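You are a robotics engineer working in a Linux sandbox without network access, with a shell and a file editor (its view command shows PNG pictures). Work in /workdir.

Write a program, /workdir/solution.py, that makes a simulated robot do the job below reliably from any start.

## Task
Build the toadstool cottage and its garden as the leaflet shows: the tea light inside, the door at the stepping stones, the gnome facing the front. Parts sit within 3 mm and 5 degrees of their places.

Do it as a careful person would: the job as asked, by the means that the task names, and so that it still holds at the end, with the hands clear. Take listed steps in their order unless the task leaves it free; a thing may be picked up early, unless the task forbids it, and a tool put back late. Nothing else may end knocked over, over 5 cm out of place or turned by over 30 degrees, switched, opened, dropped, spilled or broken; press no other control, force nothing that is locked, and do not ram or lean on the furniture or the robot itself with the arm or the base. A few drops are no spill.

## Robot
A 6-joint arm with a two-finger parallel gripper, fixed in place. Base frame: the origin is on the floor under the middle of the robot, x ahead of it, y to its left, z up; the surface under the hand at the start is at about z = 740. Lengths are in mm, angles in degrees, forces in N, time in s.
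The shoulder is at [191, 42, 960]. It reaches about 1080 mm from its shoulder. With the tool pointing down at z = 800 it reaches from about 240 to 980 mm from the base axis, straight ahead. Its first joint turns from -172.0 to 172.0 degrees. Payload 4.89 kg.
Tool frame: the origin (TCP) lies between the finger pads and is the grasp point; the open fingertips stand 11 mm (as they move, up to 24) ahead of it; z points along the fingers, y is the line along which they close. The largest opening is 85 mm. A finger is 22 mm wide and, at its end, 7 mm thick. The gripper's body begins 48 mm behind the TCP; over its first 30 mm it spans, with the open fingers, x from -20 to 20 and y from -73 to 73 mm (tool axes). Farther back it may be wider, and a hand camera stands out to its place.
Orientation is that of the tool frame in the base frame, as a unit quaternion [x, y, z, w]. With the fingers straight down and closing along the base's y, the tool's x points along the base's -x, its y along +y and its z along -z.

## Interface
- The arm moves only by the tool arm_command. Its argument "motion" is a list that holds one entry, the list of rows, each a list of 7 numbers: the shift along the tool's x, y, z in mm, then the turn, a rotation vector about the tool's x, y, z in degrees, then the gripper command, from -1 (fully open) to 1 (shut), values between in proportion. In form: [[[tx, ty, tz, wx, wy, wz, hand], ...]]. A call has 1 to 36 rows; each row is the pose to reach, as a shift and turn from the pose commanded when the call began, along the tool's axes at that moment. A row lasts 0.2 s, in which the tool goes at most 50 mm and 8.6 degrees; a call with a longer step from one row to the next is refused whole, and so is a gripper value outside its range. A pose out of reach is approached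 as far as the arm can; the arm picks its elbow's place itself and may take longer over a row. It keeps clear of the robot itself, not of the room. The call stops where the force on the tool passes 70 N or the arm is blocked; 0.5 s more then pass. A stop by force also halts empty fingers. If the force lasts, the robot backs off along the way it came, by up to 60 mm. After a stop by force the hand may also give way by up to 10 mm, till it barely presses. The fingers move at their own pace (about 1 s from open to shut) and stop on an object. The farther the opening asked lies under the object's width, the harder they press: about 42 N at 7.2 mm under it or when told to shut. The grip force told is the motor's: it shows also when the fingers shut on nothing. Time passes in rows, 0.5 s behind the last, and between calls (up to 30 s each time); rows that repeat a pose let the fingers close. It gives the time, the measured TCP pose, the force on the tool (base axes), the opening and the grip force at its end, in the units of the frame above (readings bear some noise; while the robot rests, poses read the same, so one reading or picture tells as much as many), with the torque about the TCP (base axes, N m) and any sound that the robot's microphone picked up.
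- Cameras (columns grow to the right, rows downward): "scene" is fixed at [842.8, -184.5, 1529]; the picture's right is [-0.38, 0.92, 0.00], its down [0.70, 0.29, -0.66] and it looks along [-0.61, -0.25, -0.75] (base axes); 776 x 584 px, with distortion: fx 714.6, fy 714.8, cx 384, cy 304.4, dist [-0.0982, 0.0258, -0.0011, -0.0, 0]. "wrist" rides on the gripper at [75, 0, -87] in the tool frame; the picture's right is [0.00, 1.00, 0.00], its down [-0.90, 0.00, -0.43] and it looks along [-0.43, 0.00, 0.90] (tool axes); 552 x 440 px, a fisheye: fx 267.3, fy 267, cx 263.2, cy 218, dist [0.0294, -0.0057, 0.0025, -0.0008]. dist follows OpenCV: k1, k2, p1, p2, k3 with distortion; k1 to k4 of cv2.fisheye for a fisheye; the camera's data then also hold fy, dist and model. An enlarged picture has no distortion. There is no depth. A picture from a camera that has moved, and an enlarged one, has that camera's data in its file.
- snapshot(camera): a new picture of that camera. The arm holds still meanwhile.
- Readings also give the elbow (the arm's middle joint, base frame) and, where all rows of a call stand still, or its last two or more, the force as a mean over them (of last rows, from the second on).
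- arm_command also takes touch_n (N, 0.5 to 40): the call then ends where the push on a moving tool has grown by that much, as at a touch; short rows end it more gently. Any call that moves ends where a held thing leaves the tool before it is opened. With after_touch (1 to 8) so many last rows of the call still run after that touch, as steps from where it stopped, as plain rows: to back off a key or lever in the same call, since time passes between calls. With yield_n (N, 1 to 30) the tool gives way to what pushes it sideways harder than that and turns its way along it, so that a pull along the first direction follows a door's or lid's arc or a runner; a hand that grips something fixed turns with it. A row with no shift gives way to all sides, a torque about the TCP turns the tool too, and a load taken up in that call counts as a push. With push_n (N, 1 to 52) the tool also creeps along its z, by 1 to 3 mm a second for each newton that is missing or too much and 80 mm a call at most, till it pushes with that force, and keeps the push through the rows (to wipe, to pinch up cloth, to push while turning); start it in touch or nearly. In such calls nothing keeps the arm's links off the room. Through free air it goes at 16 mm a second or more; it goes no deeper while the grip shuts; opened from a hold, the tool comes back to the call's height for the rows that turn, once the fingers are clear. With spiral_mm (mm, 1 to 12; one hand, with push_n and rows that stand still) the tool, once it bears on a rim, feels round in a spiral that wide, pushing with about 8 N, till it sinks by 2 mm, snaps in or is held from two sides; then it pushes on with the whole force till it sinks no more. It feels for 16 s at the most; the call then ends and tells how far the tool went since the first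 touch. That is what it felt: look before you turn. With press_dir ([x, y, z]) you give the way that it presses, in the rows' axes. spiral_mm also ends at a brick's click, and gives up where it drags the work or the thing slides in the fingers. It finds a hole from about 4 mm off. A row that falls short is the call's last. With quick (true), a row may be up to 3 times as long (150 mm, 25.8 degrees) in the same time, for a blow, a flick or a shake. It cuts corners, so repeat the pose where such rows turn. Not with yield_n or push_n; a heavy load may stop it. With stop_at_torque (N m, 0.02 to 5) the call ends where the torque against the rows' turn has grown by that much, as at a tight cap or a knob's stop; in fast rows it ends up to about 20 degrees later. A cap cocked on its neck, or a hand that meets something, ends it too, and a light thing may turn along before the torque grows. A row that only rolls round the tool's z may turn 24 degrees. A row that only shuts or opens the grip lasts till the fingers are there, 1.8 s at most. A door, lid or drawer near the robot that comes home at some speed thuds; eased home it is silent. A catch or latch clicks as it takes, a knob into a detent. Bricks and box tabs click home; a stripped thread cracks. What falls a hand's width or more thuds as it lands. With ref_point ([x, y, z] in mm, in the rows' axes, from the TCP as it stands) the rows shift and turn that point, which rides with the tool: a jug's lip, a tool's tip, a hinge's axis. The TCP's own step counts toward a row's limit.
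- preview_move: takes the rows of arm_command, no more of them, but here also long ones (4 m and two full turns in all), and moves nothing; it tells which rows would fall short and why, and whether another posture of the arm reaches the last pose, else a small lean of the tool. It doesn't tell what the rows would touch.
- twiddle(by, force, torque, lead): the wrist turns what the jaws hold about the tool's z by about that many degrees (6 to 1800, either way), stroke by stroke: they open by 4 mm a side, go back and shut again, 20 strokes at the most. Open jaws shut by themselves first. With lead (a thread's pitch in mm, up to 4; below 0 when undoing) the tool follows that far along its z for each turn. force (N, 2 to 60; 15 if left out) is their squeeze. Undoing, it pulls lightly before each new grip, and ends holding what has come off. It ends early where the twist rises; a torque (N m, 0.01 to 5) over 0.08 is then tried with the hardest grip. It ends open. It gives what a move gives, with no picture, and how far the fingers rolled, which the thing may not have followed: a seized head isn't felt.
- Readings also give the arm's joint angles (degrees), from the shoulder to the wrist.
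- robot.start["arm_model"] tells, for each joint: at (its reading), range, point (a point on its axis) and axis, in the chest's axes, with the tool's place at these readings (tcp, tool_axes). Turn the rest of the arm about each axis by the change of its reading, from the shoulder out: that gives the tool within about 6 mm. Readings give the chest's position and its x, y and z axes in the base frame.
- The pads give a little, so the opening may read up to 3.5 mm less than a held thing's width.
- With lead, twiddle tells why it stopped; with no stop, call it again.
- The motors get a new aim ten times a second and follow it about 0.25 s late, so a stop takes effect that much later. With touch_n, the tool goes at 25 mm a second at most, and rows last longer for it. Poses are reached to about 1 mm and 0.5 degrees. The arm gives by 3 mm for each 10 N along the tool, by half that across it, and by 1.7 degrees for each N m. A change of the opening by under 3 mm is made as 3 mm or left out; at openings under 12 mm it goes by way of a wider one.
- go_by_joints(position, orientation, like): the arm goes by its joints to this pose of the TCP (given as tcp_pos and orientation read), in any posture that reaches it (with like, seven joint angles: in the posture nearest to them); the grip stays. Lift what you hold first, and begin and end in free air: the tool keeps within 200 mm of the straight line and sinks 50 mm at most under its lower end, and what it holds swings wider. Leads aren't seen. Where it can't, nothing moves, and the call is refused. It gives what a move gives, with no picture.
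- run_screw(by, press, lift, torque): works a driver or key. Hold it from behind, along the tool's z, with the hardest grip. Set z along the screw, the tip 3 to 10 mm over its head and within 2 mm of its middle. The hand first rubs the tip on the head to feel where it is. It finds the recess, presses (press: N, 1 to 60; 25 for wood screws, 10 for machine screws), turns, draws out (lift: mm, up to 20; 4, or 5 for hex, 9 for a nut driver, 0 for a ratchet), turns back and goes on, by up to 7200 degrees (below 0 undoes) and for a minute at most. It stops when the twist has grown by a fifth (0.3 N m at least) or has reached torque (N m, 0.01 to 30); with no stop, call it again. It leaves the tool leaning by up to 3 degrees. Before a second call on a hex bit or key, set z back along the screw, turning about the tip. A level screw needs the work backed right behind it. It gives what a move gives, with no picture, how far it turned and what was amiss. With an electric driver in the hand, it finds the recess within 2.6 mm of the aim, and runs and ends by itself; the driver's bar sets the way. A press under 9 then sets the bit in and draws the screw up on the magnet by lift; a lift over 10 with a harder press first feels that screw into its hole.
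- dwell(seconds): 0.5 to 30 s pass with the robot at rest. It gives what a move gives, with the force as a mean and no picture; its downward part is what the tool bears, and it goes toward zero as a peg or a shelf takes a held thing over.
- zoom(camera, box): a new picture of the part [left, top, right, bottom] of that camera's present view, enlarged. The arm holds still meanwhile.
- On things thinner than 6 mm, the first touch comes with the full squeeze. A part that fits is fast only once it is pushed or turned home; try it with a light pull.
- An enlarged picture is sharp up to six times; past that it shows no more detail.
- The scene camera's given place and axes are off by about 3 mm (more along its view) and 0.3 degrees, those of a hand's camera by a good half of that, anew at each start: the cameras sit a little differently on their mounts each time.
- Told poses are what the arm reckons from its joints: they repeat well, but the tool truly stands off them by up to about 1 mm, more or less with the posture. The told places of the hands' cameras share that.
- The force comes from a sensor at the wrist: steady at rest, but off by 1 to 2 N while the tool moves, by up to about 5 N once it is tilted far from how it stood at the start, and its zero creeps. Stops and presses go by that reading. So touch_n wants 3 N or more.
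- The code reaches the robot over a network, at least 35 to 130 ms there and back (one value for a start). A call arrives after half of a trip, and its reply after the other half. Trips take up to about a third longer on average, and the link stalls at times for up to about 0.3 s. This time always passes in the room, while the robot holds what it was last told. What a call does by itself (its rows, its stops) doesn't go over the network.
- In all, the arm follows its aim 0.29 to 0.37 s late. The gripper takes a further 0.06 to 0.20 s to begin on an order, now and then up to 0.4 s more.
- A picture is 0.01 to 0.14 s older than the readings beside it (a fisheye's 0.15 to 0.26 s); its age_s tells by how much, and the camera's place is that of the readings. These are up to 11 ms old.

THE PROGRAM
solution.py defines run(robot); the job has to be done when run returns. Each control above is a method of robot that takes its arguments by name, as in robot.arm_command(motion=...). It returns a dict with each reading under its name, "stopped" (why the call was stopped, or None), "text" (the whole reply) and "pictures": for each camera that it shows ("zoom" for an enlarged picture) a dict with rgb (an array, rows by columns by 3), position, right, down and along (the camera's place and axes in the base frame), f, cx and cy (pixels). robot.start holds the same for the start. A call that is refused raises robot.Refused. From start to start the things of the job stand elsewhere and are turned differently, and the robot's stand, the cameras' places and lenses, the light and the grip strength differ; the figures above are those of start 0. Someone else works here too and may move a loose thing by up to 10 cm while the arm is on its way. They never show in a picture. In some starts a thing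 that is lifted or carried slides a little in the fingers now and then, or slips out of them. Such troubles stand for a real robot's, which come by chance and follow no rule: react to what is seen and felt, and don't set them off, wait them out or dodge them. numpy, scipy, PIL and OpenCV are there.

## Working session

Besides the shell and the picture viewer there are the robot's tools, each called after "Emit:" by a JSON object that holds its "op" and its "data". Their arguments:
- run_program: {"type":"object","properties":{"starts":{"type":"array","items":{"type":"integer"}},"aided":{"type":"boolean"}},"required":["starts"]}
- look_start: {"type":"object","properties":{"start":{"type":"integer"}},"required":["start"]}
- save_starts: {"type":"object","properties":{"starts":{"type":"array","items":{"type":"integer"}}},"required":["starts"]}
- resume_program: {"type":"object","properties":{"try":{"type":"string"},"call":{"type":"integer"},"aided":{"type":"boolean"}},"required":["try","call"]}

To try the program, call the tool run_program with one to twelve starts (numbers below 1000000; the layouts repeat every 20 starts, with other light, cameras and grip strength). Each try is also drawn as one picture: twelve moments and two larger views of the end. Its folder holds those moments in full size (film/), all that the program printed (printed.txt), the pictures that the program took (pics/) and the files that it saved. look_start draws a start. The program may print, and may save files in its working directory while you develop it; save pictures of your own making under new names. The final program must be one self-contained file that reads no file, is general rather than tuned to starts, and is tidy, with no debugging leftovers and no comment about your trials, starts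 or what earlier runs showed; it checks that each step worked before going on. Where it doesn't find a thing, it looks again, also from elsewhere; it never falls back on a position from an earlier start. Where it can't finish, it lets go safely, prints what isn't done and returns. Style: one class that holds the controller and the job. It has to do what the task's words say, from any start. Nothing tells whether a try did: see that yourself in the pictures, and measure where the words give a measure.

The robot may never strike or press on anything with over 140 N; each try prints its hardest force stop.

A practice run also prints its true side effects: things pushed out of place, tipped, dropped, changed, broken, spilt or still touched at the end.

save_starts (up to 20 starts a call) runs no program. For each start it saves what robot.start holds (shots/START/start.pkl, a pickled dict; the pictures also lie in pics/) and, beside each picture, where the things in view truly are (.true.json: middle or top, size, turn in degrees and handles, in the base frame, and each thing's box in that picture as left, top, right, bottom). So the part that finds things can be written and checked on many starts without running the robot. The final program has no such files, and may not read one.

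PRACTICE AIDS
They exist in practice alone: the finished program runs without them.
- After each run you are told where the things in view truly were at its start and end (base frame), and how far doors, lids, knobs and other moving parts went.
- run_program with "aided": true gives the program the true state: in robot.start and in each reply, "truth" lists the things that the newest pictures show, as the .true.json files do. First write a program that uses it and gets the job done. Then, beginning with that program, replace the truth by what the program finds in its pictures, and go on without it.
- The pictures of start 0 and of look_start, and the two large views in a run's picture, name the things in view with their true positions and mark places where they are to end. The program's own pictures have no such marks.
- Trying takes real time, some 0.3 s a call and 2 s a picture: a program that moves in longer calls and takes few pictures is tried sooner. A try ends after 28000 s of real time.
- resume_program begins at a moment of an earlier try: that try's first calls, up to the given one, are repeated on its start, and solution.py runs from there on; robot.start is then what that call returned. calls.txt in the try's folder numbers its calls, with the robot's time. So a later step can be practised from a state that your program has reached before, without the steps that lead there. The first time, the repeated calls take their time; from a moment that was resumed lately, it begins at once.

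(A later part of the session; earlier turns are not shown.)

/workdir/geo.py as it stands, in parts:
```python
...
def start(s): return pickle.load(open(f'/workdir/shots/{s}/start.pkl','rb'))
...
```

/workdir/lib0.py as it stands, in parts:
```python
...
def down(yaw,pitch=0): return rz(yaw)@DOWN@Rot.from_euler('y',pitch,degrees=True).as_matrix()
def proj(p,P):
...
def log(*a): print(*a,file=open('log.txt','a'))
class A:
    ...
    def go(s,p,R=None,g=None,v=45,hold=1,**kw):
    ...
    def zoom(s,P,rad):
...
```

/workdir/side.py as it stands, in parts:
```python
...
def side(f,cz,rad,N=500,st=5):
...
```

View /workdir/pics/s0.png

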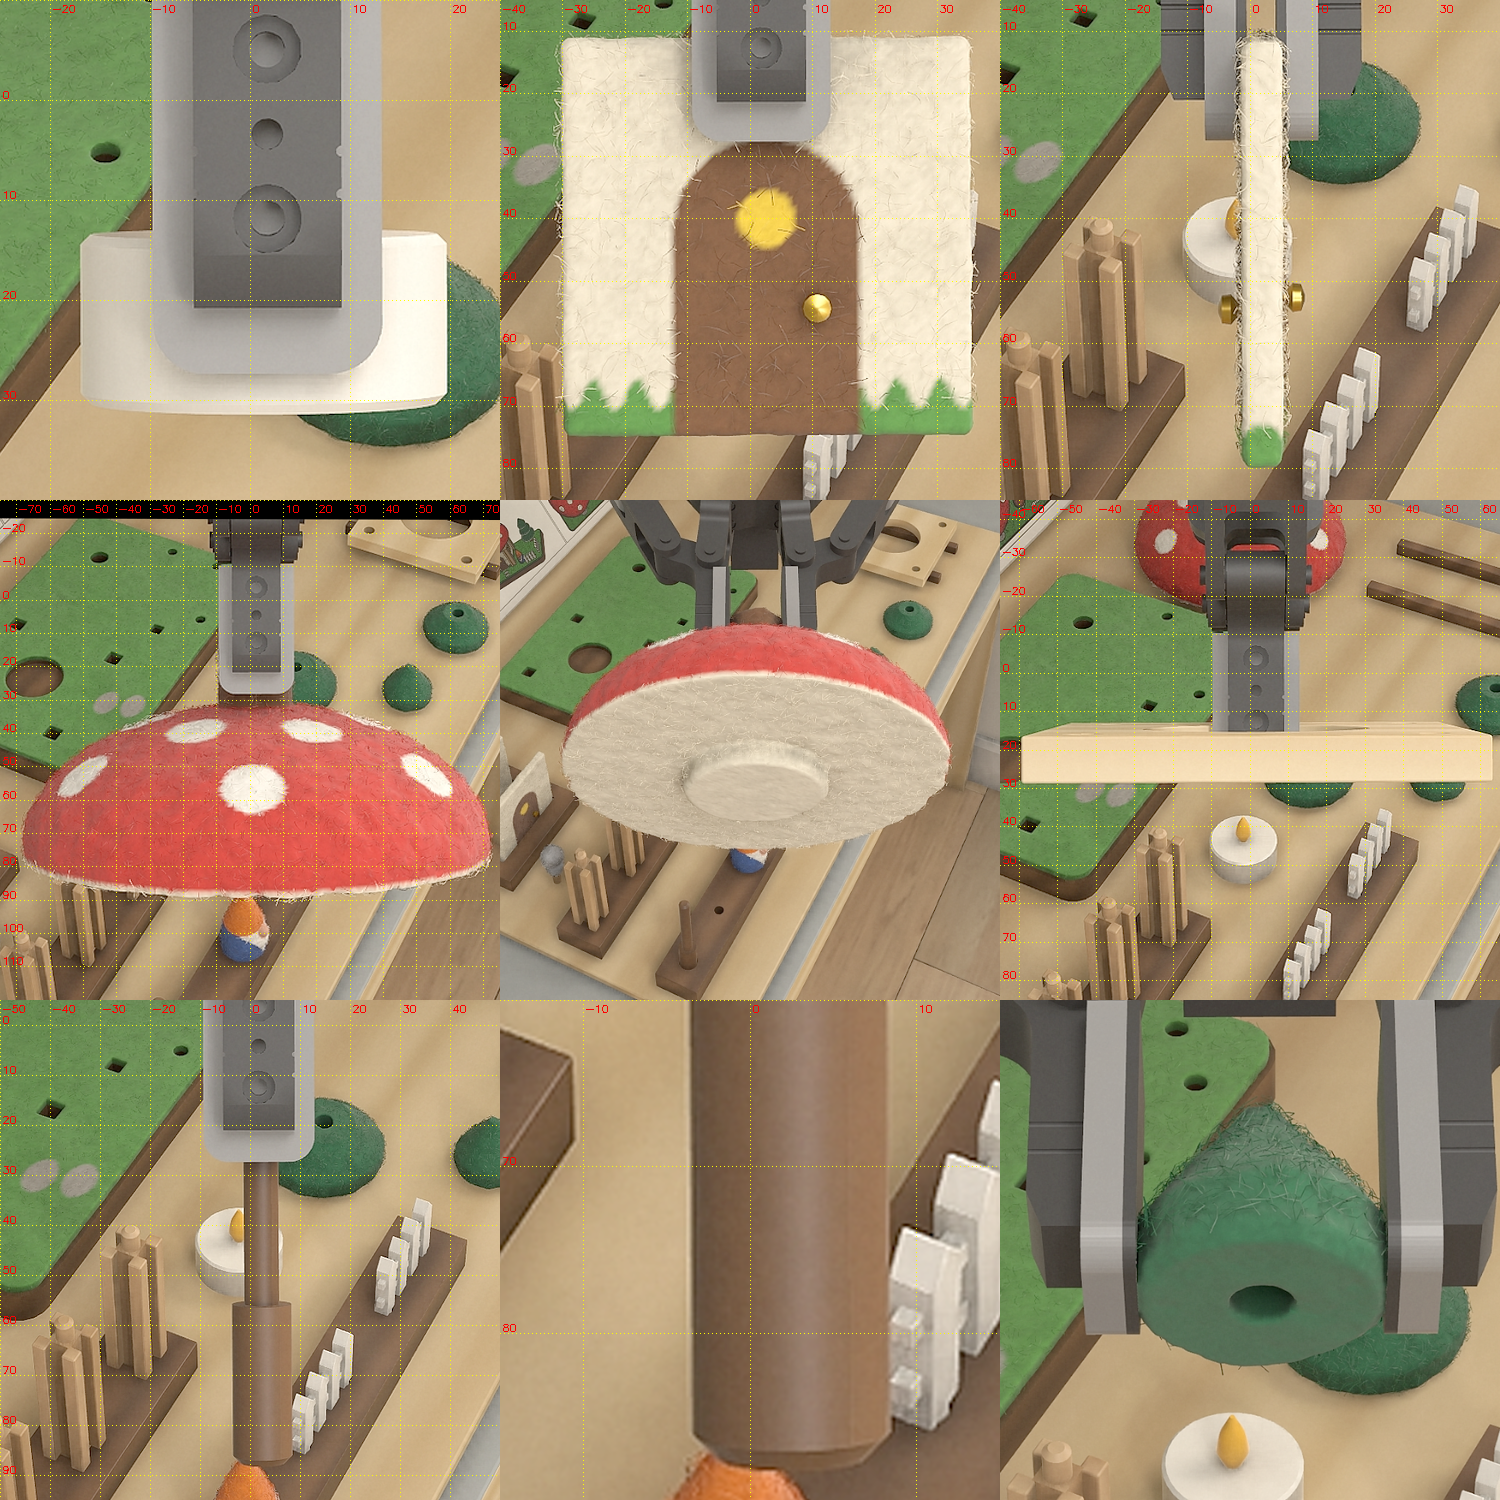

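View /workdir/pics/s1.png

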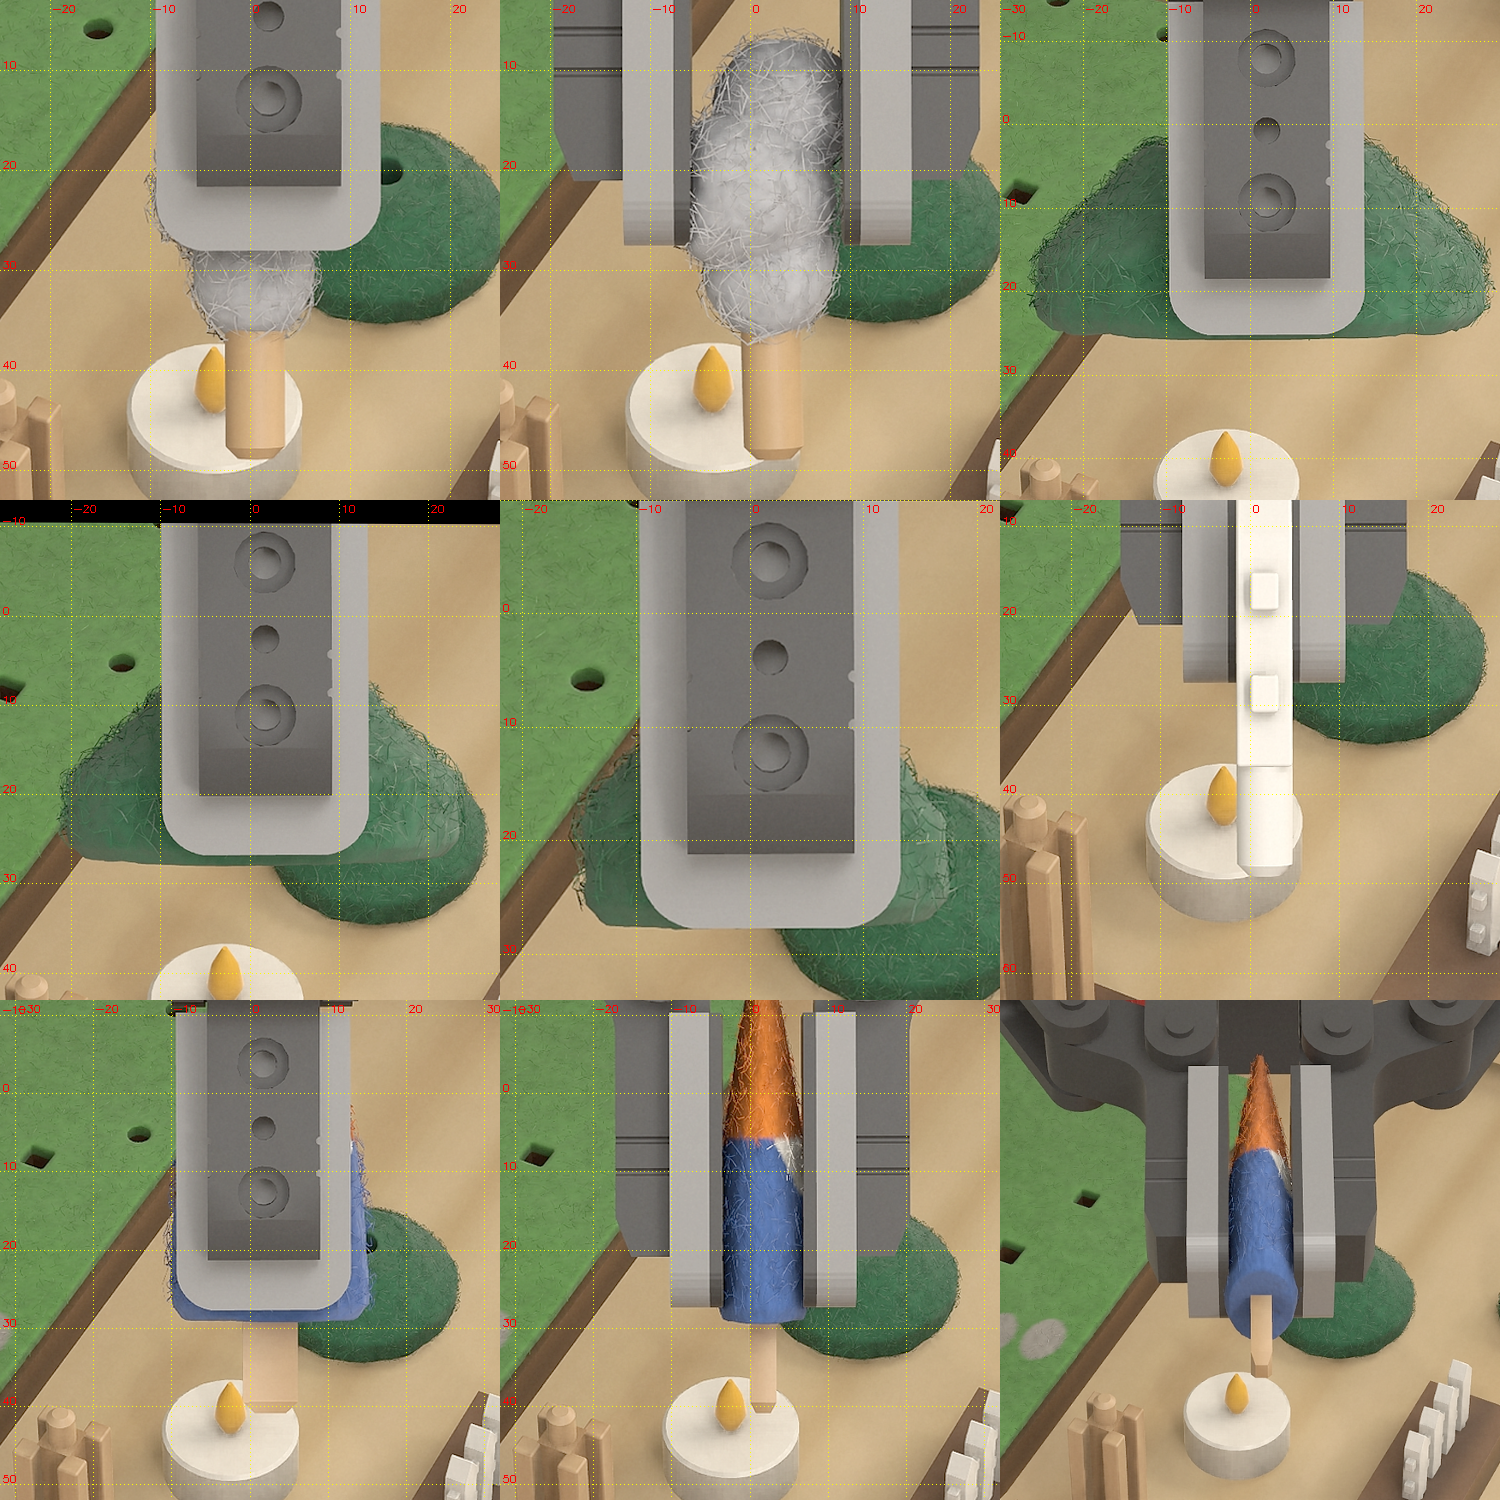

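View /workdir/pics/s2.png

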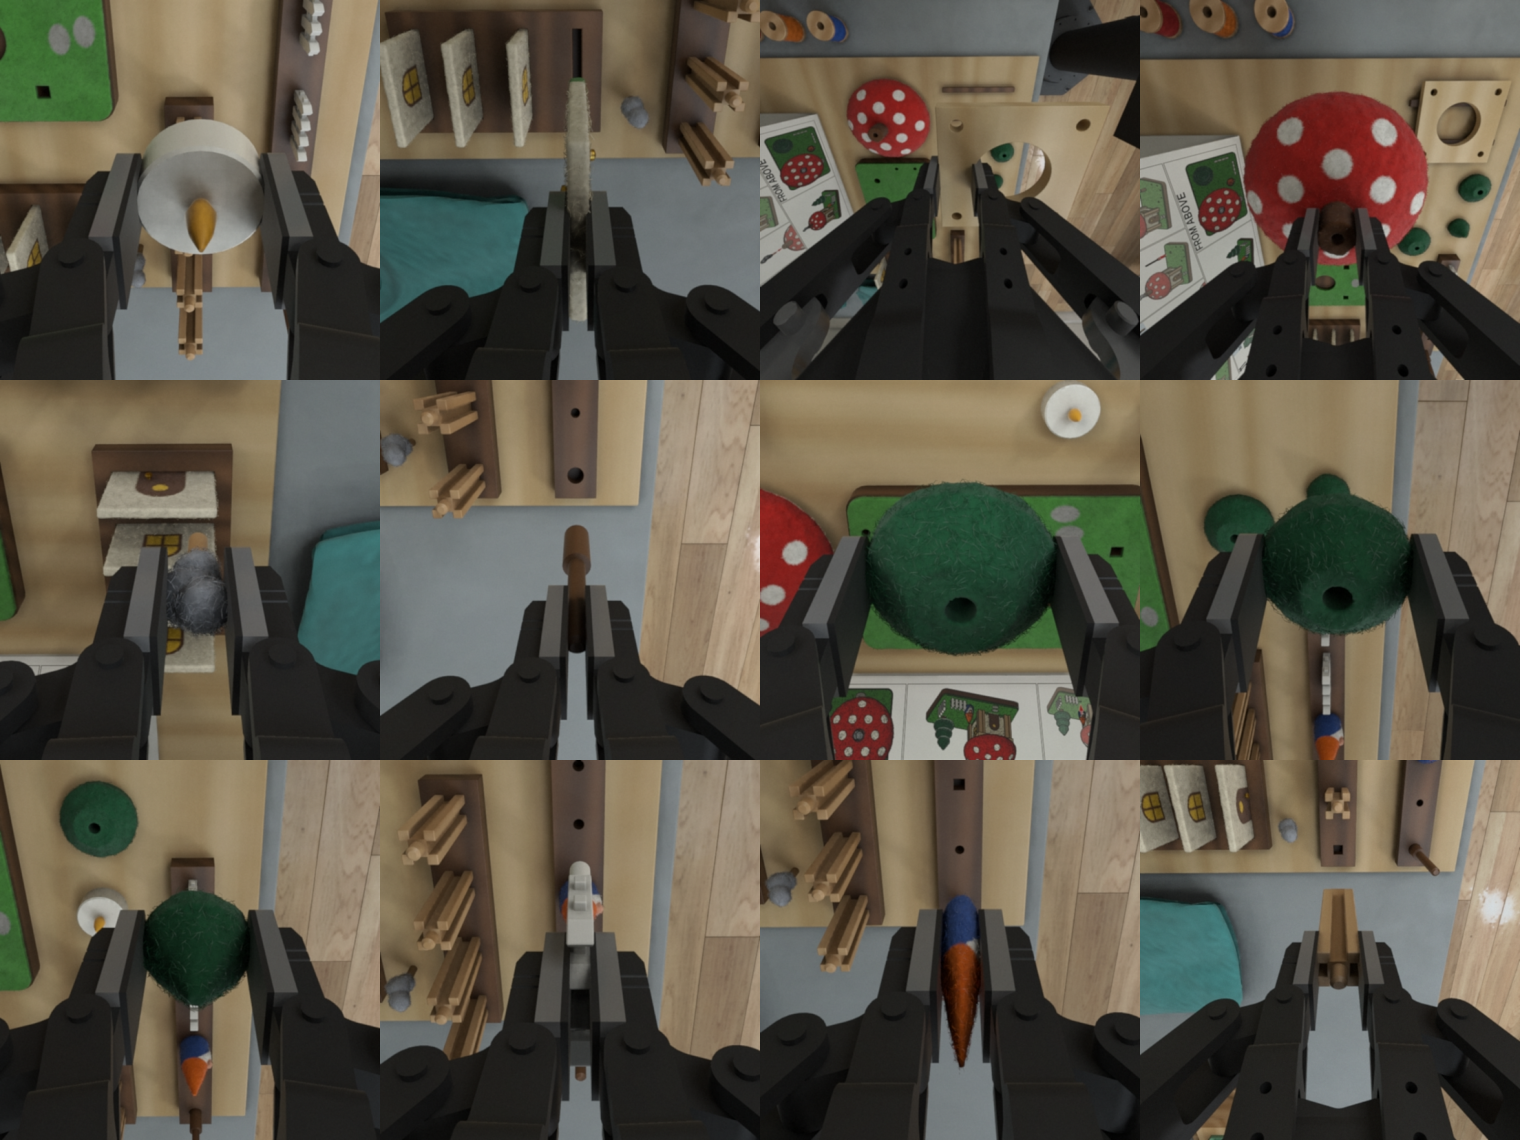

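```bash
cd /workdir
cat lib0.py > solution.py; cat >> solution.py <<'E'
def run(robot):
    a=A(robot); sc=robot.start['pictures']['scene']
    X,Y=np.meshgrid(np.arange(-400,1000,2.),np.arange(-1000,400,2.))
    uv=proj(sc,np.stack([X,Y,X*0+765],-1)).astype(np.float32)
    o=np.log(cv2.GaussianBlur(cv2.remap(sc['rgb'],uv[...,0],uv[...,1],cv2.INTER_LINEAR),(0,0),1)+12.)
    m=((o[...,1]-o[...,0]>.2)&(o[...,1]-o[...,2]>.35)).astype(np.uint8)
    m=cv2.morphologyEx(m,cv2.MORPH_OPEN,np.ones((7,7)))
    n,lab,st,ce=cv2.connectedComponentsWithStats(m); k=1+np.argmax(st[1:,4])
    c=np.array([X[lab==k].mean(),Y[lab==k].mean(),765]); log('plate',c,st[k,4]*4)
    a.go([a.p[0],min(a.p[1],-430),1000])
    for dx,dy in ((260,170),(260,10),(90,10),(90,170),(-80,170),(-80,10),(-220,10),(-220,150)):
        P=c+[dx,dy,-10]; R=down(-90)
        a.go([P[0],min(P[1]-20,-470) if P[0]<160 else P[1]-20,950],R,hold=2); a.zoom(P,105)
    for yaw,dx in ((-180,-50),(-180,55),(-90,55),(0,55),(0,-50)):
        P=c+[dx,0,0]; R=down(yaw); a.go(P+[0,0,105]-R[:,0]*35,R,hold=2); a.zoom(P,65)
    a.go(c+[0,0,60],g=1,hold=1); a.go(c+[0,0,34],hold=1)
    r=a.go(c+[0,0,15],v=1,touch_n=3,hold=0); log('TOUCH',r['tcp_pos'],r['ft_force']); a.p=np.array(r['tcp_pos']); a.go(c+[0,0,60])
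E
```

```text
(no output)
```

Emit:
{"op": "run_program", "data": {"starts": [0,2,3,5,8,10,11,12,14,15,17,19]}}

```text
start 0: the program ran to its end; ended at 41 s after 31 calls; force stops 0; side effects: none; picture: runs/009_start0/film.png
truly, at the start (base frame, mm): grooved corner post middle [539.0, -424.0, 794.0], turned -180.0 degrees; grooved corner post middle [489.0, -424.0, 794.0], turned -180.0 degrees; grooved corner post middle [439.0, -424.0, 794.0], turned -180.0 degrees; grooved corner post middle [389.0, -425.0, 794.0], turned -180.0 degrees; battery tea light middle [331.0, -431.0, 764.0], turned 171.0 degrees; cream window wall middle [495.0, -550.0, 782.0], turned -180.0 degrees; cream window wall middle [495.0, -588.0, 782.0], turned -180.0 degrees; cream window wall middle [495.0, -626.0, 782.0], turned -180.0 degrees; brown door wall middle [495.0, -512.0, 782.0], turned -180.0 degrees; square ceiling frame middle [44.0, -391.0, 761.0], turned -180.0 degrees; red toadstool roof middle [52.0, -566.0, 784.0], turned -180.0 degrees; grey smoke puff middle [500.0, -391.0, 767.0], turned -116.0 degrees; fir trunk middle [539.0, -346.0, 791.0], turned -180.0 degrees; large fir tier middle [239.0, -413.0, 758.0], turned -180.0 degrees; middle fir tier middle [157.0, -413.0, 757.0], turned -180.0 degrees; top fir tier middle [157.0, -324.0, 761.0], turned 8.0 degrees
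truly, at the end (base frame, mm): grooved corner post middle [539.0, -424.0, 794.0], turned -180.0 degrees; grooved corner post middle [489.0, -424.0, 794.0], turned -180.0 degrees; grooved corner post middle [439.0, -424.0, 794.0], turned -180.0 degrees; grooved corner post middle [389.0, -425.0, 794.0], turned -180.0 degrees; battery tea light middle [331.0, -431.0, 764.0], turned 171.0 degrees; cream window wall middle [495.0, -550.0, 782.0], turned -180.0 degrees; cream window wall middle [495.0, -588.0, 782.0], turned -180.0 degrees; cream window wall middle [495.0, -626.0, 782.0], turned -180.0 degrees; brown door wall middle [495.0, -512.0, 782.0], turned -180.0 degrees; square ceiling frame middle [44.0, -391.0, 761.0], turned -180.0 degrees; red toadstool roof middle [52.0, -566.0, 784.0], turned -180.0 degrees; grey smoke puff middle [500.0, -391.0, 767.0], turned -116.0 degrees; fir trunk middle [539.0, -346.0, 791.0], turned -180.0 degrees; large fir tier middle [239.0, -413.0, 758.0], turned -180.0 degrees; middle fir tier middle [157.0, -413.0, 757.0], turned -180.0 degrees; top fir tier middle [157.0, -324.0, 761.0], turned 8.0 degrees

start 2: the program ran to its end; ended at 40 s after 31 calls; force stops 0; side effects: none; picture: runs/009_start2/film.png
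truly, at the start (base frame, mm): grooved corner post middle [539.0, -574.0, 794.0], turned -180.0 degrees; grooved corner post middle [489.0, -574.0, 794.0], turned -180.0 degrees; grooved corner post middle [439.0, -574.0, 794.0], turned -180.0 degrees; grooved corner post middle [389.0, -575.0, 794.0], turned -180.0 degrees; battery tea light middle [314.0, -567.0, 764.0], turned -180.0 degrees; cream window wall middle [495.0, -700.0, 782.0], turned -180.0 degrees; cream window wall middle [495.0, -738.0, 782.0], turned -180.0 degrees; cream window wall middle [495.0, -776.0, 782.0], turned -180.0 degrees; brown door wall middle [495.0, -662.0, 782.0], turned -180.0 degrees; square ceiling frame middle [44.0, -541.0, 761.0], turned -180.0 degrees; red toadstool roof middle [52.0, -716.0, 784.0], turned -180.0 degrees; grey smoke puff middle [560.0, -613.0, 767.0], turned -35.0 degrees; fir trunk middle [539.0, -496.0, 791.0], turned -180.0 degrees; large fir tier middle [239.0, -563.0, 758.0], turned -180.0 degrees; middle fir tier middle [167.0, -477.0, 757.0], turned 114.0 degrees; top fir tier middle [451.0, -448.0, 761.0], turned 74.0 degrees
truly, at the end (base frame, mm): grooved corner post middle [539.0, -574.0, 794.0], turned -180.0 degrees; grooved corner post middle [489.0, -574.0, 794.0], turned -180.0 degrees; grooved corner post middle [439.0, -574.0, 794.0], turned -180.0 degrees; grooved corner post middle [389.0, -575.0, 794.0], turned -180.0 degrees; battery tea light middle [314.0, -567.0, 764.0], turned -180.0 degrees; cream window wall middle [495.0, -700.0, 782.0], turned -180.0 degrees; cream window wall middle [495.0, -738.0, 782.0], turned -180.0 degrees; cream window wall middle [495.0, -776.0, 782.0], turned -180.0 degrees; brown door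 wall middle [495.0, -662.0, 782.0], turned -180.0 degrees; square ceiling frame middle [44.0, -541.0, 761.0], turned -180.0 degrees; red toadstool roof middle [52.0, -716.0, 784.0], turned -180.0 degrees; grey smoke puff middle [560.0, -613.0, 767.0], turned -35.0 degrees; fir trunk middle [539.0, -496.0, 791.0], turned -180.0 degrees; large fir tier middle [239.0, -563.0, 758.0], turned -180.0 degrees; middle fir tier middle [167.0, -477.0, 757.0], turned 114.0 degrees; top fir tier middle [451.0, -448.0, 761.0], turned 74.0 degrees

start 3: the program ran to its end; ended at 42 s after 31 calls; force stops 0; side effects: none; picture: runs/009_start3/film.png
truly, at the start (base frame, mm): grooved corner post middle [489.0, -624.0, 794.0], turned -180.0 degrees; grooved corner post middle [439.0, -624.0, 794.0], turned -180.0 degrees; grooved corner post middle [389.0, -624.0, 794.0], turned -180.0 degrees; grooved corner post middle [339.0, -625.0, 794.0], turned -180.0 degrees; battery tea light middle [264.0, -617.0, 764.0], turned -180.0 degrees; cream window wall middle [445.0, -750.0, 782.0], turned -180.0 degrees; cream window wall middle [445.0, -788.0, 782.0], turned -180.0 degrees; cream window wall middle [445.0, -826.0, 782.0], turned -180.0 degrees; brown door wall middle [445.0, -712.0, 782.0], turned -180.0 degrees; square ceiling frame middle [-6.0, -591.0, 761.0], turned -180.0 degrees; red toadstool roof middle [2.0, -766.0, 784.0], turned -180.0 degrees; grey smoke puff middle [439.0, -590.0, 767.0], turned -173.0 degrees; fir trunk middle [489.0, -546.0, 791.0], turned -180.0 degrees; large fir tier middle [189.0, -613.0, 758.0], turned -180.0 degrees; middle fir tier middle [84.0, -518.0, 757.0], turned 89.0 degrees; top fir tier middle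 [347.0, -505.0, 761.0], turned 93.0 degrees
truly, at the end (base frame, mm): grooved corner post middle [489.0, -624.0, 794.0], turned -180.0 degrees; grooved corner post middle [439.0, -624.0, 794.0], turned -180.0 degrees; grooved corner post middle [389.0, -624.0, 794.0], turned -180.0 degrees; grooved corner post middle [339.0, -625.0, 794.0], turned -180.0 degrees; battery tea light middle [264.0, -617.0, 764.0], turned -180.0 degrees; cream window wall middle [445.0, -750.0, 782.0], turned -180.0 degrees; cream window wall middle [445.0, -788.0, 782.0], turned -180.0 degrees; cream window wall middle [445.0, -826.0, 782.0], turned -180.0 degrees; brown door wall middle [445.0, -712.0, 782.0], turned -180.0 degrees; square ceiling frame middle [-6.0, -591.0, 761.0], turned -180.0 degrees; red toadstool roof middle [2.0, -766.0, 784.0], turned -180.0 degrees; grey smoke puff middle [439.0, -590.0, 767.0], turned -173.0 degrees; fir trunk middle [489.0, -546.0, 791.0], turned -180.0 degrees; large fir tier middle [189.0, -613.0, 758.0], turned -180.0 degrees; middle fir tier middle [84.0, -518.0, 757.0], turned 89.0 degrees; top fir tier middle [347.0, -505.0, 761.0], turned 93.0 degrees

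start 5: the program ran to its end; ended at 43 s after 31 calls; force stops 0; side effects: none; picture: runs/009_start5/film.png
truly, at the start (base frame, mm): grooved corner post middle [589.0, -524.0, 794.0], turned -180.0 degrees; grooved corner post middle [539.0, -524.0, 794.0], turned -180.0 degrees; grooved corner post middle [489.0, -524.0, 794.0], turned -180.0 degrees; grooved corner post middle [439.0, -525.0, 794.0], turned -180.0 degrees; battery tea light middle [382.0, -489.0, 764.0], turned 15.0 degrees; cream window wall middle [545.0, -650.0, 782.0], turned -180.0 degrees; cream window wall middle [545.0, -688.0, 782.0], turned -180.0 degrees; cream window wall middle [545.0, -726.0, 782.0], turned -180.0 degrees; brown door wall middle [545.0, -612.0, 782.0], turned -180.0 degrees; square ceiling frame middle [94.0, -491.0, 761.0], turned -180.0 degrees; red toadstool roof middle [102.0, -666.0, 784.0], turned -180.0 degrees; grey smoke puff middle [551.0, -488.0, 767.0], turned -51.0 degrees; fir trunk middle [589.0, -446.0, 791.0], turned -180.0 degrees; large fir tier middle [289.0, -513.0, 758.0], turned -180.0 degrees; middle fir tier middle [207.0, -513.0, 757.0], turned -180.0 degrees; top fir tier middle [346.0, -401.0, 761.0], turned 164.0 degrees
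truly, at the end (base frame, mm): grooved corner post middle [589.0, -524.0, 794.0], turned -180.0 degrees; grooved corner post middle [539.0, -524.0, 794.0], turned -180.0 degrees; grooved corner post middle [489.0, -524.0, 794.0], turned -180.0 degrees; grooved corner post middle [439.0, -525.0, 794.0], turned -180.0 degrees; battery tea light middle [382.0, -489.0, 764.0], turned 15.0 degrees; cream window wall middle [545.0, -650.0, 782.0], turned -180.0 degrees; cream window wall middle [545.0, -688.0, 782.0], turned -180.0 degrees; cream window wall middle [545.0, -726.0, 782.0], turned -180.0 degrees; brown door wall middle [545.0, -612.0, 782.0], turned -180.0 degrees; square ceiling frame middle [94.0, -491.0, 761.0], turned -180.0 degrees; red toadstool roof middle [102.0, -666.0, 784.0], turned -180.0 degrees; grey smoke puff middle [551.0, -488.0, 767.0], turned -51.0 degrees; fir trunk middle [589.0, -446.0, 791.0], turned -180.0 degrees; large fir tier middle [289.0, -513.0, 758.0], turned -180.0 degrees; middle fir tier middle [207.0, -513.0, 757.0], turned -180.0 degrees; top fir tier middle [346.0, -401.0, 761.0], turned 164.0 degrees

start 8: the program ran to its end; ended at 40 s after 31 calls; force stops 0; side effects: none; picture: runs/009_start8/film.png
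truly, at the start (base frame, mm): grooved corner post middle [589.0, -524.0, 794.0], turned -180.0 degrees; grooved corner post middle [539.0, -524.0, 794.0], turned -180.0 degrees; grooved corner post middle [489.0, -524.0, 794.0], turned -180.0 degrees; grooved corner post middle [439.0, -525.0, 794.0], turned -180.0 degrees; battery tea light middle [364.0, -517.0, 764.0], turned -180.0 degrees; cream window wall middle [545.0, -650.0, 782.0], turned -180.0 degrees; cream window wall middle [545.0, -688.0, 782.0], turned -180.0 degrees; cream window wall middle [545.0, -726.0, 782.0], turned -180.0 degrees; brown door wall middle [545.0, -612.0, 782.0], turned -180.0 degrees; square ceiling frame middle [94.0, -491.0, 761.0], turned -180.0 degrees; red toadstool roof middle [102.0, -666.0, 784.0], turned -180.0 degrees; grey smoke puff middle [447.0, -474.0, 767.0], turned 146.0 degrees; fir trunk middle [589.0, -446.0, 791.0], turned -180.0 degrees; large fir tier middle [289.0, -513.0, 758.0], turned -180.0 degrees; middle fir tier middle [221.0, -435.0, 757.0], turned -101.0 degrees; top fir tier middle [333.0, -402.0, 761.0], turned 75.0 degrees
truly, at the end (base frame, mm): grooved corner post middle [589.0, -524.0, 794.0], turned -180.0 degrees; grooved corner post middle [539.0, -524.0, 794.0], turned -180.0 degrees; grooved corner post middle [489.0, -524.0, 794.0], turned -180.0 degrees; grooved corner post middle [439.0, -525.0, 794.0], turned -180.0 degrees; battery tea light middle [364.0, -517.0, 764.0], turned -180.0 degrees; cream window wall middle [545.0, -650.0, 782.0], turned -180.0 degrees; cream window wall middle [545.0, -688.0, 782.0], turned -180.0 degrees; cream window wall middle [545.0, -726.0, 782.0], turned -180.0 degrees; brown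 door wall middle [545.0, -612.0, 782.0], turned -180.0 degrees; square ceiling frame middle [94.0, -491.0, 761.0], turned -180.0 degrees; red toadstool roof middle [102.0, -666.0, 784.0], turned -180.0 degrees; grey smoke puff middle [447.0, -474.0, 767.0], turned 146.0 degrees; fir trunk middle [589.0, -446.0, 791.0], turned -180.0 degrees; large fir tier middle [289.0, -513.0, 758.0], turned -180.0 degrees; middle fir tier middle [221.0, -435.0, 757.0], turned -101.0 degrees; top fir tier middle [333.0, -402.0, 761.0], turned 75.0 degrees

start 10: the program ran to its end; ended at 41 s after 31 calls; force stops 0; side effects: none; picture: runs/009_start10/film.png
truly, at the start (base frame, mm): grooved corner post middle [489.0, -474.0, 794.0], turned -180.0 degrees; grooved corner post middle [439.0, -474.0, 794.0], turned -180.0 degrees; grooved corner post middle [389.0, -474.0, 794.0], turned -180.0 degrees; grooved corner post middle [339.0, -475.0, 794.0], turned -180.0 degrees; battery tea light middle [281.0, -464.0, 764.0], turned -19.0 degrees; cream window wall middle [445.0, -600.0, 782.0], turned -180.0 degrees; cream window wall middle [445.0, -638.0, 782.0], turned -180.0 degrees; cream window wall middle [445.0, -676.0, 782.0], turned -180.0 degrees; brown door wall middle [445.0, -562.0, 782.0], turned -180.0 degrees; square ceiling frame middle [-6.0, -441.0, 761.0], turned -180.0 degrees; red toadstool roof middle [13.0, -598.0, 784.0], turned -180.0 degrees; grey smoke puff middle [332.0, -434.0, 767.0], turned -5.0 degrees; fir trunk middle [489.0, -396.0, 791.0], turned -180.0 degrees; large fir tier middle [102.0, -484.0, 758.0], turned -98.0 degrees; middle fir tier middle [161.0, -392.0, 757.0], turned 132.0 degrees; top fir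 tier middle [241.0, -350.0, 761.0], turned 73.0 degrees
truly, at the end (base frame, mm): grooved corner post middle [489.0, -474.0, 794.0], turned -180.0 degrees; grooved corner post middle [439.0, -474.0, 794.0], turned -180.0 degrees; grooved corner post middle [389.0, -474.0, 794.0], turned -180.0 degrees; grooved corner post middle [339.0, -475.0, 794.0], turned -180.0 degrees; battery tea light middle [281.0, -464.0, 764.0], turned -19.0 degrees; cream window wall middle [445.0, -600.0, 782.0], turned -180.0 degrees; cream window wall middle [445.0, -638.0, 782.0], turned -180.0 degrees; cream window wall middle [445.0, -676.0, 782.0], turned -180.0 degrees; brown door wall middle [445.0, -562.0, 782.0], turned -180.0 degrees; square ceiling frame middle [-6.0, -441.0, 761.0], turned -180.0 degrees; red toadstool roof middle [13.0, -598.0, 784.0], turned -180.0 degrees; grey smoke puff middle [332.0, -434.0, 767.0], turned -5.0 degrees; fir trunk middle [489.0, -396.0, 791.0], turned -180.0 degrees; large fir tier middle [102.0, -484.0, 758.0], turned -98.0 degrees; middle fir tier middle [161.0, -392.0, 757.0], turned 132.0 degrees; top fir tier middle [241.0, -350.0, 761.0], turned 73.0 degrees

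start 11: the program ran to its end; ended at 41 s after 31 calls; force stops 0; side effects: none; picture: runs/009_start11/film.png
truly, at the start (base frame, mm): grooved corner post middle [539.0, -574.0, 794.0], turned -180.0 degrees; grooved corner post middle [489.0, -574.0, 794.0], turned -180.0 degrees; grooved corner post middle [439.0, -574.0, 794.0], turned -180.0 degrees; grooved corner post middle [389.0, -575.0, 794.0], turned -180.0 degrees; battery tea light middle [314.0, -567.0, 764.0], turned -180.0 degrees; cream window wall middle [495.0, -700.0, 782.0], turned -180.0 degrees; cream window wall middle [495.0, -738.0, 782.0], turned -180.0 degrees; cream window wall middle [495.0, -776.0, 782.0], turned -180.0 degrees; brown door wall middle [495.0, -662.0, 782.0], turned -180.0 degrees; square ceiling frame middle [44.0, -541.0, 761.0], turned -180.0 degrees; red toadstool roof middle [52.0, -716.0, 784.0], turned -180.0 degrees; grey smoke puff middle [565.0, -607.0, 767.0], turned -79.0 degrees; fir trunk middle [539.0, -496.0, 791.0], turned -180.0 degrees; large fir tier middle [239.0, -563.0, 758.0], turned -180.0 degrees; middle fir tier middle [147.0, -507.0, 757.0], turned -175.0 degrees; top fir tier middle [234.0, -503.0, 761.0], turned -5.0 degrees
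truly, at the end (base frame, mm): grooved corner post middle [539.0, -574.0, 794.0], turned -180.0 degrees; grooved corner post middle [489.0, -574.0, 794.0], turned -180.0 degrees; grooved corner post middle [439.0, -574.0, 794.0], turned -180.0 degrees; grooved corner post middle [389.0, -575.0, 794.0], turned -180.0 degrees; battery tea light middle [314.0, -567.0, 764.0], turned -180.0 degrees; cream window wall middle [495.0, -700.0, 782.0], turned -180.0 degrees; cream window wall middle [495.0, -738.0, 782.0], turned -180.0 degrees; cream window wall middle [495.0, -776.0, 782.0], turned -180.0 degrees; brown door wall middle [495.0, -662.0, 782.0], turned -180.0 degrees; square ceiling frame middle [44.0, -541.0, 761.0], turned -180.0 degrees; red toadstool roof middle [52.0, -716.0, 784.0], turned -180.0 degrees; grey smoke puff middle [565.0, -607.0, 767.0], turned -79.0 degrees; fir trunk middle [539.0, -496.0, 791.0], turned -180.0 degrees; large fir tier middle [239.0, -563.0, 758.0], turned -180.0 degrees; middle fir tier middle [147.0, -507.0, 757.0], turned -175.0 degrees; top fir tier middle [234.0, -503.0, 761.0], turned -5.0 degrees

start 12: the program ran to its end; ended at 41 s after 31 calls; force stops 0; side effects: none; picture: runs/009_start12/film.png
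truly, at the start (base frame, mm): grooved corner post middle [589.0, -524.0, 794.0], turned -180.0 degrees; grooved corner post middle [539.0, -524.0, 794.0], turned -180.0 degrees; grooved corner post middle [489.0, -524.0, 794.0], turned -180.0 degrees; grooved corner post middle [439.0, -525.0, 794.0], turned -180.0 degrees; battery tea light middle [383.0, -498.0, 764.0], turned -83.0 degrees; cream window wall middle [545.0, -650.0, 782.0], turned -180.0 degrees; cream window wall middle [545.0, -688.0, 782.0], turned -180.0 degrees; cream window wall middle [545.0, -726.0, 782.0], turned -180.0 degrees; brown door wall middle [545.0, -612.0, 782.0], turned -180.0 degrees; square ceiling frame middle [94.0, -491.0, 761.0], turned -180.0 degrees; red toadstool roof middle [102.0, -666.0, 784.0], turned -180.0 degrees; grey smoke puff middle [632.0, -416.0, 760.0], turned -38.0 degrees; fir trunk middle [589.0, -446.0, 791.0], turned -180.0 degrees; large fir tier middle [289.0, -513.0, 758.0], turned -180.0 degrees; middle fir tier middle [257.0, -422.0, 757.0], turned 12.0 degrees; top fir tier middle [468.0, -624.0, 761.0], turned 89.0 degrees
truly, at the end (base frame, mm): grooved corner post middle [589.0, -524.0, 794.0], turned -180.0 degrees; grooved corner post middle [539.0, -524.0, 794.0], turned -180.0 degrees; grooved corner post middle [489.0, -524.0, 794.0], turned -180.0 degrees; grooved corner post middle [439.0, -525.0, 794.0], turned -180.0 degrees; battery tea light middle [383.0, -498.0, 764.0], turned -83.0 degrees; cream window wall middle [545.0, -650.0, 782.0], turned -180.0 degrees; cream window wall middle [545.0, -688.0, 782.0], turned -180.0 degrees; cream window wall middle [545.0, -726.0, 782.0], turned -180.0 degrees; brown door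 wall middle [545.0, -612.0, 782.0], turned -180.0 degrees; square ceiling frame middle [94.0, -491.0, 761.0], turned -180.0 degrees; red toadstool roof middle [102.0, -666.0, 784.0], turned -180.0 degrees; grey smoke puff middle [632.0, -416.0, 760.0], turned -38.0 degrees; fir trunk middle [589.0, -446.0, 791.0], turned -180.0 degrees; large fir tier middle [289.0, -513.0, 758.0], turned -180.0 degrees; middle fir tier middle [257.0, -422.0, 757.0], turned 12.0 degrees; top fir tier middle [468.0, -624.0, 761.0], turned 89.0 degrees

start 14: the program ran to its end; ended at 41 s after 31 calls; force stops 0; side effects: none; picture: runs/009_start14/film.png
truly, at the start (base frame, mm): grooved corner post middle [589.0, -574.0, 794.0], turned -180.0 degrees; grooved corner post middle [539.0, -574.0, 794.0], turned -180.0 degrees; grooved corner post middle [489.0, -574.0, 794.0], turned -180.0 degrees; grooved corner post middle [439.0, -575.0, 794.0], turned -180.0 degrees; battery tea light middle [359.0, -545.0, 764.0], turned 77.0 degrees; cream window wall middle [545.0, -700.0, 782.0], turned -180.0 degrees; cream window wall middle [545.0, -738.0, 782.0], turned -180.0 degrees; cream window wall middle [545.0, -776.0, 782.0], turned -180.0 degrees; brown door wall middle [545.0, -662.0, 782.0], turned -180.0 degrees; square ceiling frame middle [94.0, -541.0, 761.0], turned -180.0 degrees; red toadstool roof middle [102.0, -716.0, 784.0], turned -180.0 degrees; grey smoke puff middle [591.0, -461.0, 767.0], turned 50.0 degrees; fir trunk middle [589.0, -496.0, 791.0], turned -180.0 degrees; large fir tier middle [289.0, -563.0, 758.0], turned -180.0 degrees; middle fir tier middle [207.0, -563.0, 757.0], turned -180.0 degrees; top fir tier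 middle [216.0, -469.0, 761.0], turned -134.0 degrees
truly, at the end (base frame, mm): grooved corner post middle [589.0, -574.0, 794.0], turned -180.0 degrees; grooved corner post middle [539.0, -574.0, 794.0], turned -180.0 degrees; grooved corner post middle [489.0, -574.0, 794.0], turned -180.0 degrees; grooved corner post middle [439.0, -575.0, 794.0], turned -180.0 degrees; battery tea light middle [359.0, -545.0, 764.0], turned 77.0 degrees; cream window wall middle [545.0, -700.0, 782.0], turned -180.0 degrees; cream window wall middle [545.0, -738.0, 782.0], turned -180.0 degrees; cream window wall middle [545.0, -776.0, 782.0], turned -180.0 degrees; brown door wall middle [545.0, -662.0, 782.0], turned -180.0 degrees; square ceiling frame middle [94.0, -541.0, 761.0], turned -180.0 degrees; red toadstool roof middle [102.0, -716.0, 784.0], turned -180.0 degrees; grey smoke puff middle [591.0, -461.0, 767.0], turned 50.0 degrees; fir trunk middle [589.0, -496.0, 791.0], turned -180.0 degrees; large fir tier middle [289.0, -563.0, 758.0], turned -180.0 degrees; middle fir tier middle [207.0, -563.0, 757.0], turned -180.0 degrees; top fir tier middle [216.0, -469.0, 761.0], turned -134.0 degrees

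start 15: the program ran to its end; ended at 43 s after 31 calls; force stops 0; side effects: none; picture: runs/009_start15/film.png
truly, at the start (base frame, mm): grooved corner post middle [589.0, -524.0, 794.0], turned -180.0 degrees; grooved corner post middle [539.0, -524.0, 794.0], turned -180.0 degrees; grooved corner post middle [489.0, -524.0, 794.0], turned -180.0 degrees; grooved corner post middle [439.0, -525.0, 794.0], turned -180.0 degrees; battery tea light middle [363.0, -491.0, 764.0], turned -67.0 degrees; cream window wall middle [545.0, -650.0, 782.0], turned -180.0 degrees; cream window wall middle [545.0, -688.0, 782.0], turned -180.0 degrees; cream window wall middle [545.0, -726.0, 782.0], turned -180.0 degrees; brown door wall middle [545.0, -612.0, 782.0], turned -180.0 degrees; square ceiling frame middle [94.0, -491.0, 761.0], turned -180.0 degrees; red toadstool roof middle [103.0, -657.0, 784.0], turned 94.0 degrees; grey smoke puff middle [564.0, -559.0, 767.0], turned 76.0 degrees; fir trunk middle [589.0, -446.0, 791.0], turned -180.0 degrees; large fir tier middle [273.0, -430.0, 758.0], turned -31.0 degrees; middle fir tier middle [212.0, -528.0, 757.0], turned -81.0 degrees; top fir tier middle [469.0, -397.0, 761.0], turned -52.0 degrees
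truly, at the end (base frame, mm): grooved corner post middle [589.0, -524.0, 794.0], turned -180.0 degrees; grooved corner post middle [539.0, -524.0, 794.0], turned -180.0 degrees; grooved corner post middle [489.0, -524.0, 794.0], turned -180.0 degrees; grooved corner post middle [439.0, -525.0, 794.0], turned -180.0 degrees; battery tea light middle [363.0, -491.0, 764.0], turned -67.0 degrees; cream window wall middle [545.0, -650.0, 782.0], turned -180.0 degrees; cream window wall middle [545.0, -688.0, 782.0], turned -180.0 degrees; cream window wall middle [545.0, -726.0, 782.0], turned -180.0 degrees; brown door wall middle [545.0, -612.0, 782.0], turned -180.0 degrees; square ceiling frame middle [94.0, -491.0, 761.0], turned -180.0 degrees; red toadstool roof middle [103.0, -657.0, 784.0], turned 94.0 degrees; grey smoke puff middle [564.0, -559.0, 767.0], turned 76.0 degrees; fir trunk middle [589.0, -446.0, 791.0], turned -180.0 degrees; large fir tier middle [273.0, -430.0, 758.0], turned -31.0 degrees; middle fir tier middle [212.0, -528.0, 757.0], turned -81.0 degrees; top fir tier middle [469.0, -397.0, 761.0], turned -52.0 degrees

start 17: the program ran to its end; ended at 40 s after 31 calls; force stops 0; side effects: none; picture: runs/009_start17/film.png
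truly, at the start (base frame, mm): grooved corner post middle [589.0, -474.0, 794.0], turned -180.0 degrees; grooved corner post middle [539.0, -474.0, 794.0], turned -180.0 degrees; grooved corner post middle [489.0, -474.0, 794.0], turned -180.0 degrees; grooved corner post middle [439.0, -475.0, 794.0], turned -180.0 degrees; battery tea light middle [364.0, -467.0, 764.0], turned -180.0 degrees; cream window wall middle [545.0, -600.0, 782.0], turned -180.0 degrees; cream window wall middle [545.0, -638.0, 782.0], turned -180.0 degrees; cream window wall middle [545.0, -676.0, 782.0], turned -180.0 degrees; brown door wall middle [545.0, -562.0, 782.0], turned -180.0 degrees; square ceiling frame middle [94.0, -441.0, 761.0], turned -180.0 degrees; red toadstool roof middle [102.0, -616.0, 784.0], turned -180.0 degrees; grey smoke puff middle [434.0, -434.0, 767.0], turned -141.0 degrees; fir trunk middle [589.0, -396.0, 791.0], turned -180.0 degrees; large fir tier middle [289.0, -463.0, 758.0], turned -180.0 degrees; middle fir tier middle [207.0, -463.0, 757.0], turned -180.0 degrees; top fir tier middle [210.0, -364.0, 761.0], turned 87.0 degrees
truly, at the end (base frame, mm): grooved corner post middle [589.0, -474.0, 794.0], turned -180.0 degrees; grooved corner post middle [539.0, -474.0, 794.0], turned -180.0 degrees; grooved corner post middle [489.0, -474.0, 794.0], turned -180.0 degrees; grooved corner post middle [439.0, -475.0, 794.0], turned -180.0 degrees; battery tea light middle [364.0, -467.0, 764.0], turned -180.0 degrees; cream window wall middle [545.0, -600.0, 782.0], turned -180.0 degrees; cream window wall middle [545.0, -638.0, 782.0], turned -180.0 degrees; cream window wall middle [545.0, -676.0, 782.0], turned -180.0 degrees; brown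 door wall middle [545.0, -562.0, 782.0], turned -180.0 degrees; square ceiling frame middle [94.0, -441.0, 761.0], turned -180.0 degrees; red toadstool roof middle [102.0, -616.0, 784.0], turned -180.0 degrees; grey smoke puff middle [434.0, -434.0, 767.0], turned -141.0 degrees; fir trunk middle [589.0, -396.0, 791.0], turned -180.0 degrees; large fir tier middle [289.0, -463.0, 758.0], turned -180.0 degrees; middle fir tier middle [207.0, -463.0, 757.0], turned -180.0 degrees; top fir tier middle [210.0, -364.0, 761.0], turned 87.0 degrees

start 19: the program ran to its end; ended at 43 s after 31 calls; force stops 0; side effects: none; picture: runs/009_start19/film.png
truly, at the start (base frame, mm): grooved corner post middle [539.0, -474.0, 794.0], turned -180.0 degrees; grooved corner post middle [489.0, -474.0, 794.0], turned -180.0 degrees; grooved corner post middle [439.0, -474.0, 794.0], turned -180.0 degrees; grooved corner post middle [389.0, -475.0, 794.0], turned -180.0 degrees; battery tea light middle [332.0, -452.0, 764.0], turned 126.0 degrees; cream window wall middle [495.0, -600.0, 782.0], turned -180.0 degrees; cream window wall middle [495.0, -638.0, 782.0], turned -180.0 degrees; cream window wall middle [495.0, -676.0, 782.0], turned -180.0 degrees; brown door wall middle [495.0, -562.0, 782.0], turned -180.0 degrees; square ceiling frame middle [44.0, -441.0, 761.0], turned -180.0 degrees; red toadstool roof middle [52.0, -616.0, 784.0], turned -180.0 degrees; grey smoke puff middle [593.0, -552.0, 748.0], turned 94.0 degrees; fir trunk middle [539.0, -396.0, 791.0], turned -180.0 degrees; large fir tier middle [245.0, -477.0, 758.0], turned 86.0 degrees; middle fir tier middle [158.0, -451.0, 757.0], turned 101.0 degrees; top fir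 tier middle [297.0, -347.0, 761.0], turned 70.0 degrees
truly, at the end (base frame, mm): grooved corner post middle [539.0, -474.0, 794.0], turned -180.0 degrees; grooved corner post middle [489.0, -474.0, 794.0], turned -180.0 degrees; grooved corner post middle [439.0, -474.0, 794.0], turned -180.0 degrees; grooved corner post middle [389.0, -475.0, 794.0], turned -180.0 degrees; battery tea light middle [332.0, -452.0, 764.0], turned 126.0 degrees; square ceiling frame middle [44.0, -441.0, 761.0], turned -180.0 degrees; red toadstool roof middle [52.0, -616.0, 784.0], turned -180.0 degrees; grey smoke puff middle [593.0, -552.0, 748.0], turned 94.0 degrees; fir trunk middle [539.0, -396.0, 791.0], turned -180.0 degrees; large fir tier middle [245.0, -477.0, 758.0], turned 86.0 degrees; middle fir tier middle [158.0, -451.0, 757.0], turned 101.0 degrees; top fir tier middle [297.0, -347.0, 761.0], turned 70.0 degrees; white picket fence middle [381.0, -397.0, 771.0], turned -180.0 degrees; white picket fence middle [303.0, -397.0, 771.0], turned -180.0 degrees; blue felt gnome middle [378.0, -366.0, 778.0], turned 4.0 degrees; green garden base middle [270.0, -603.0, 756.0], turned -180.0 degrees
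```

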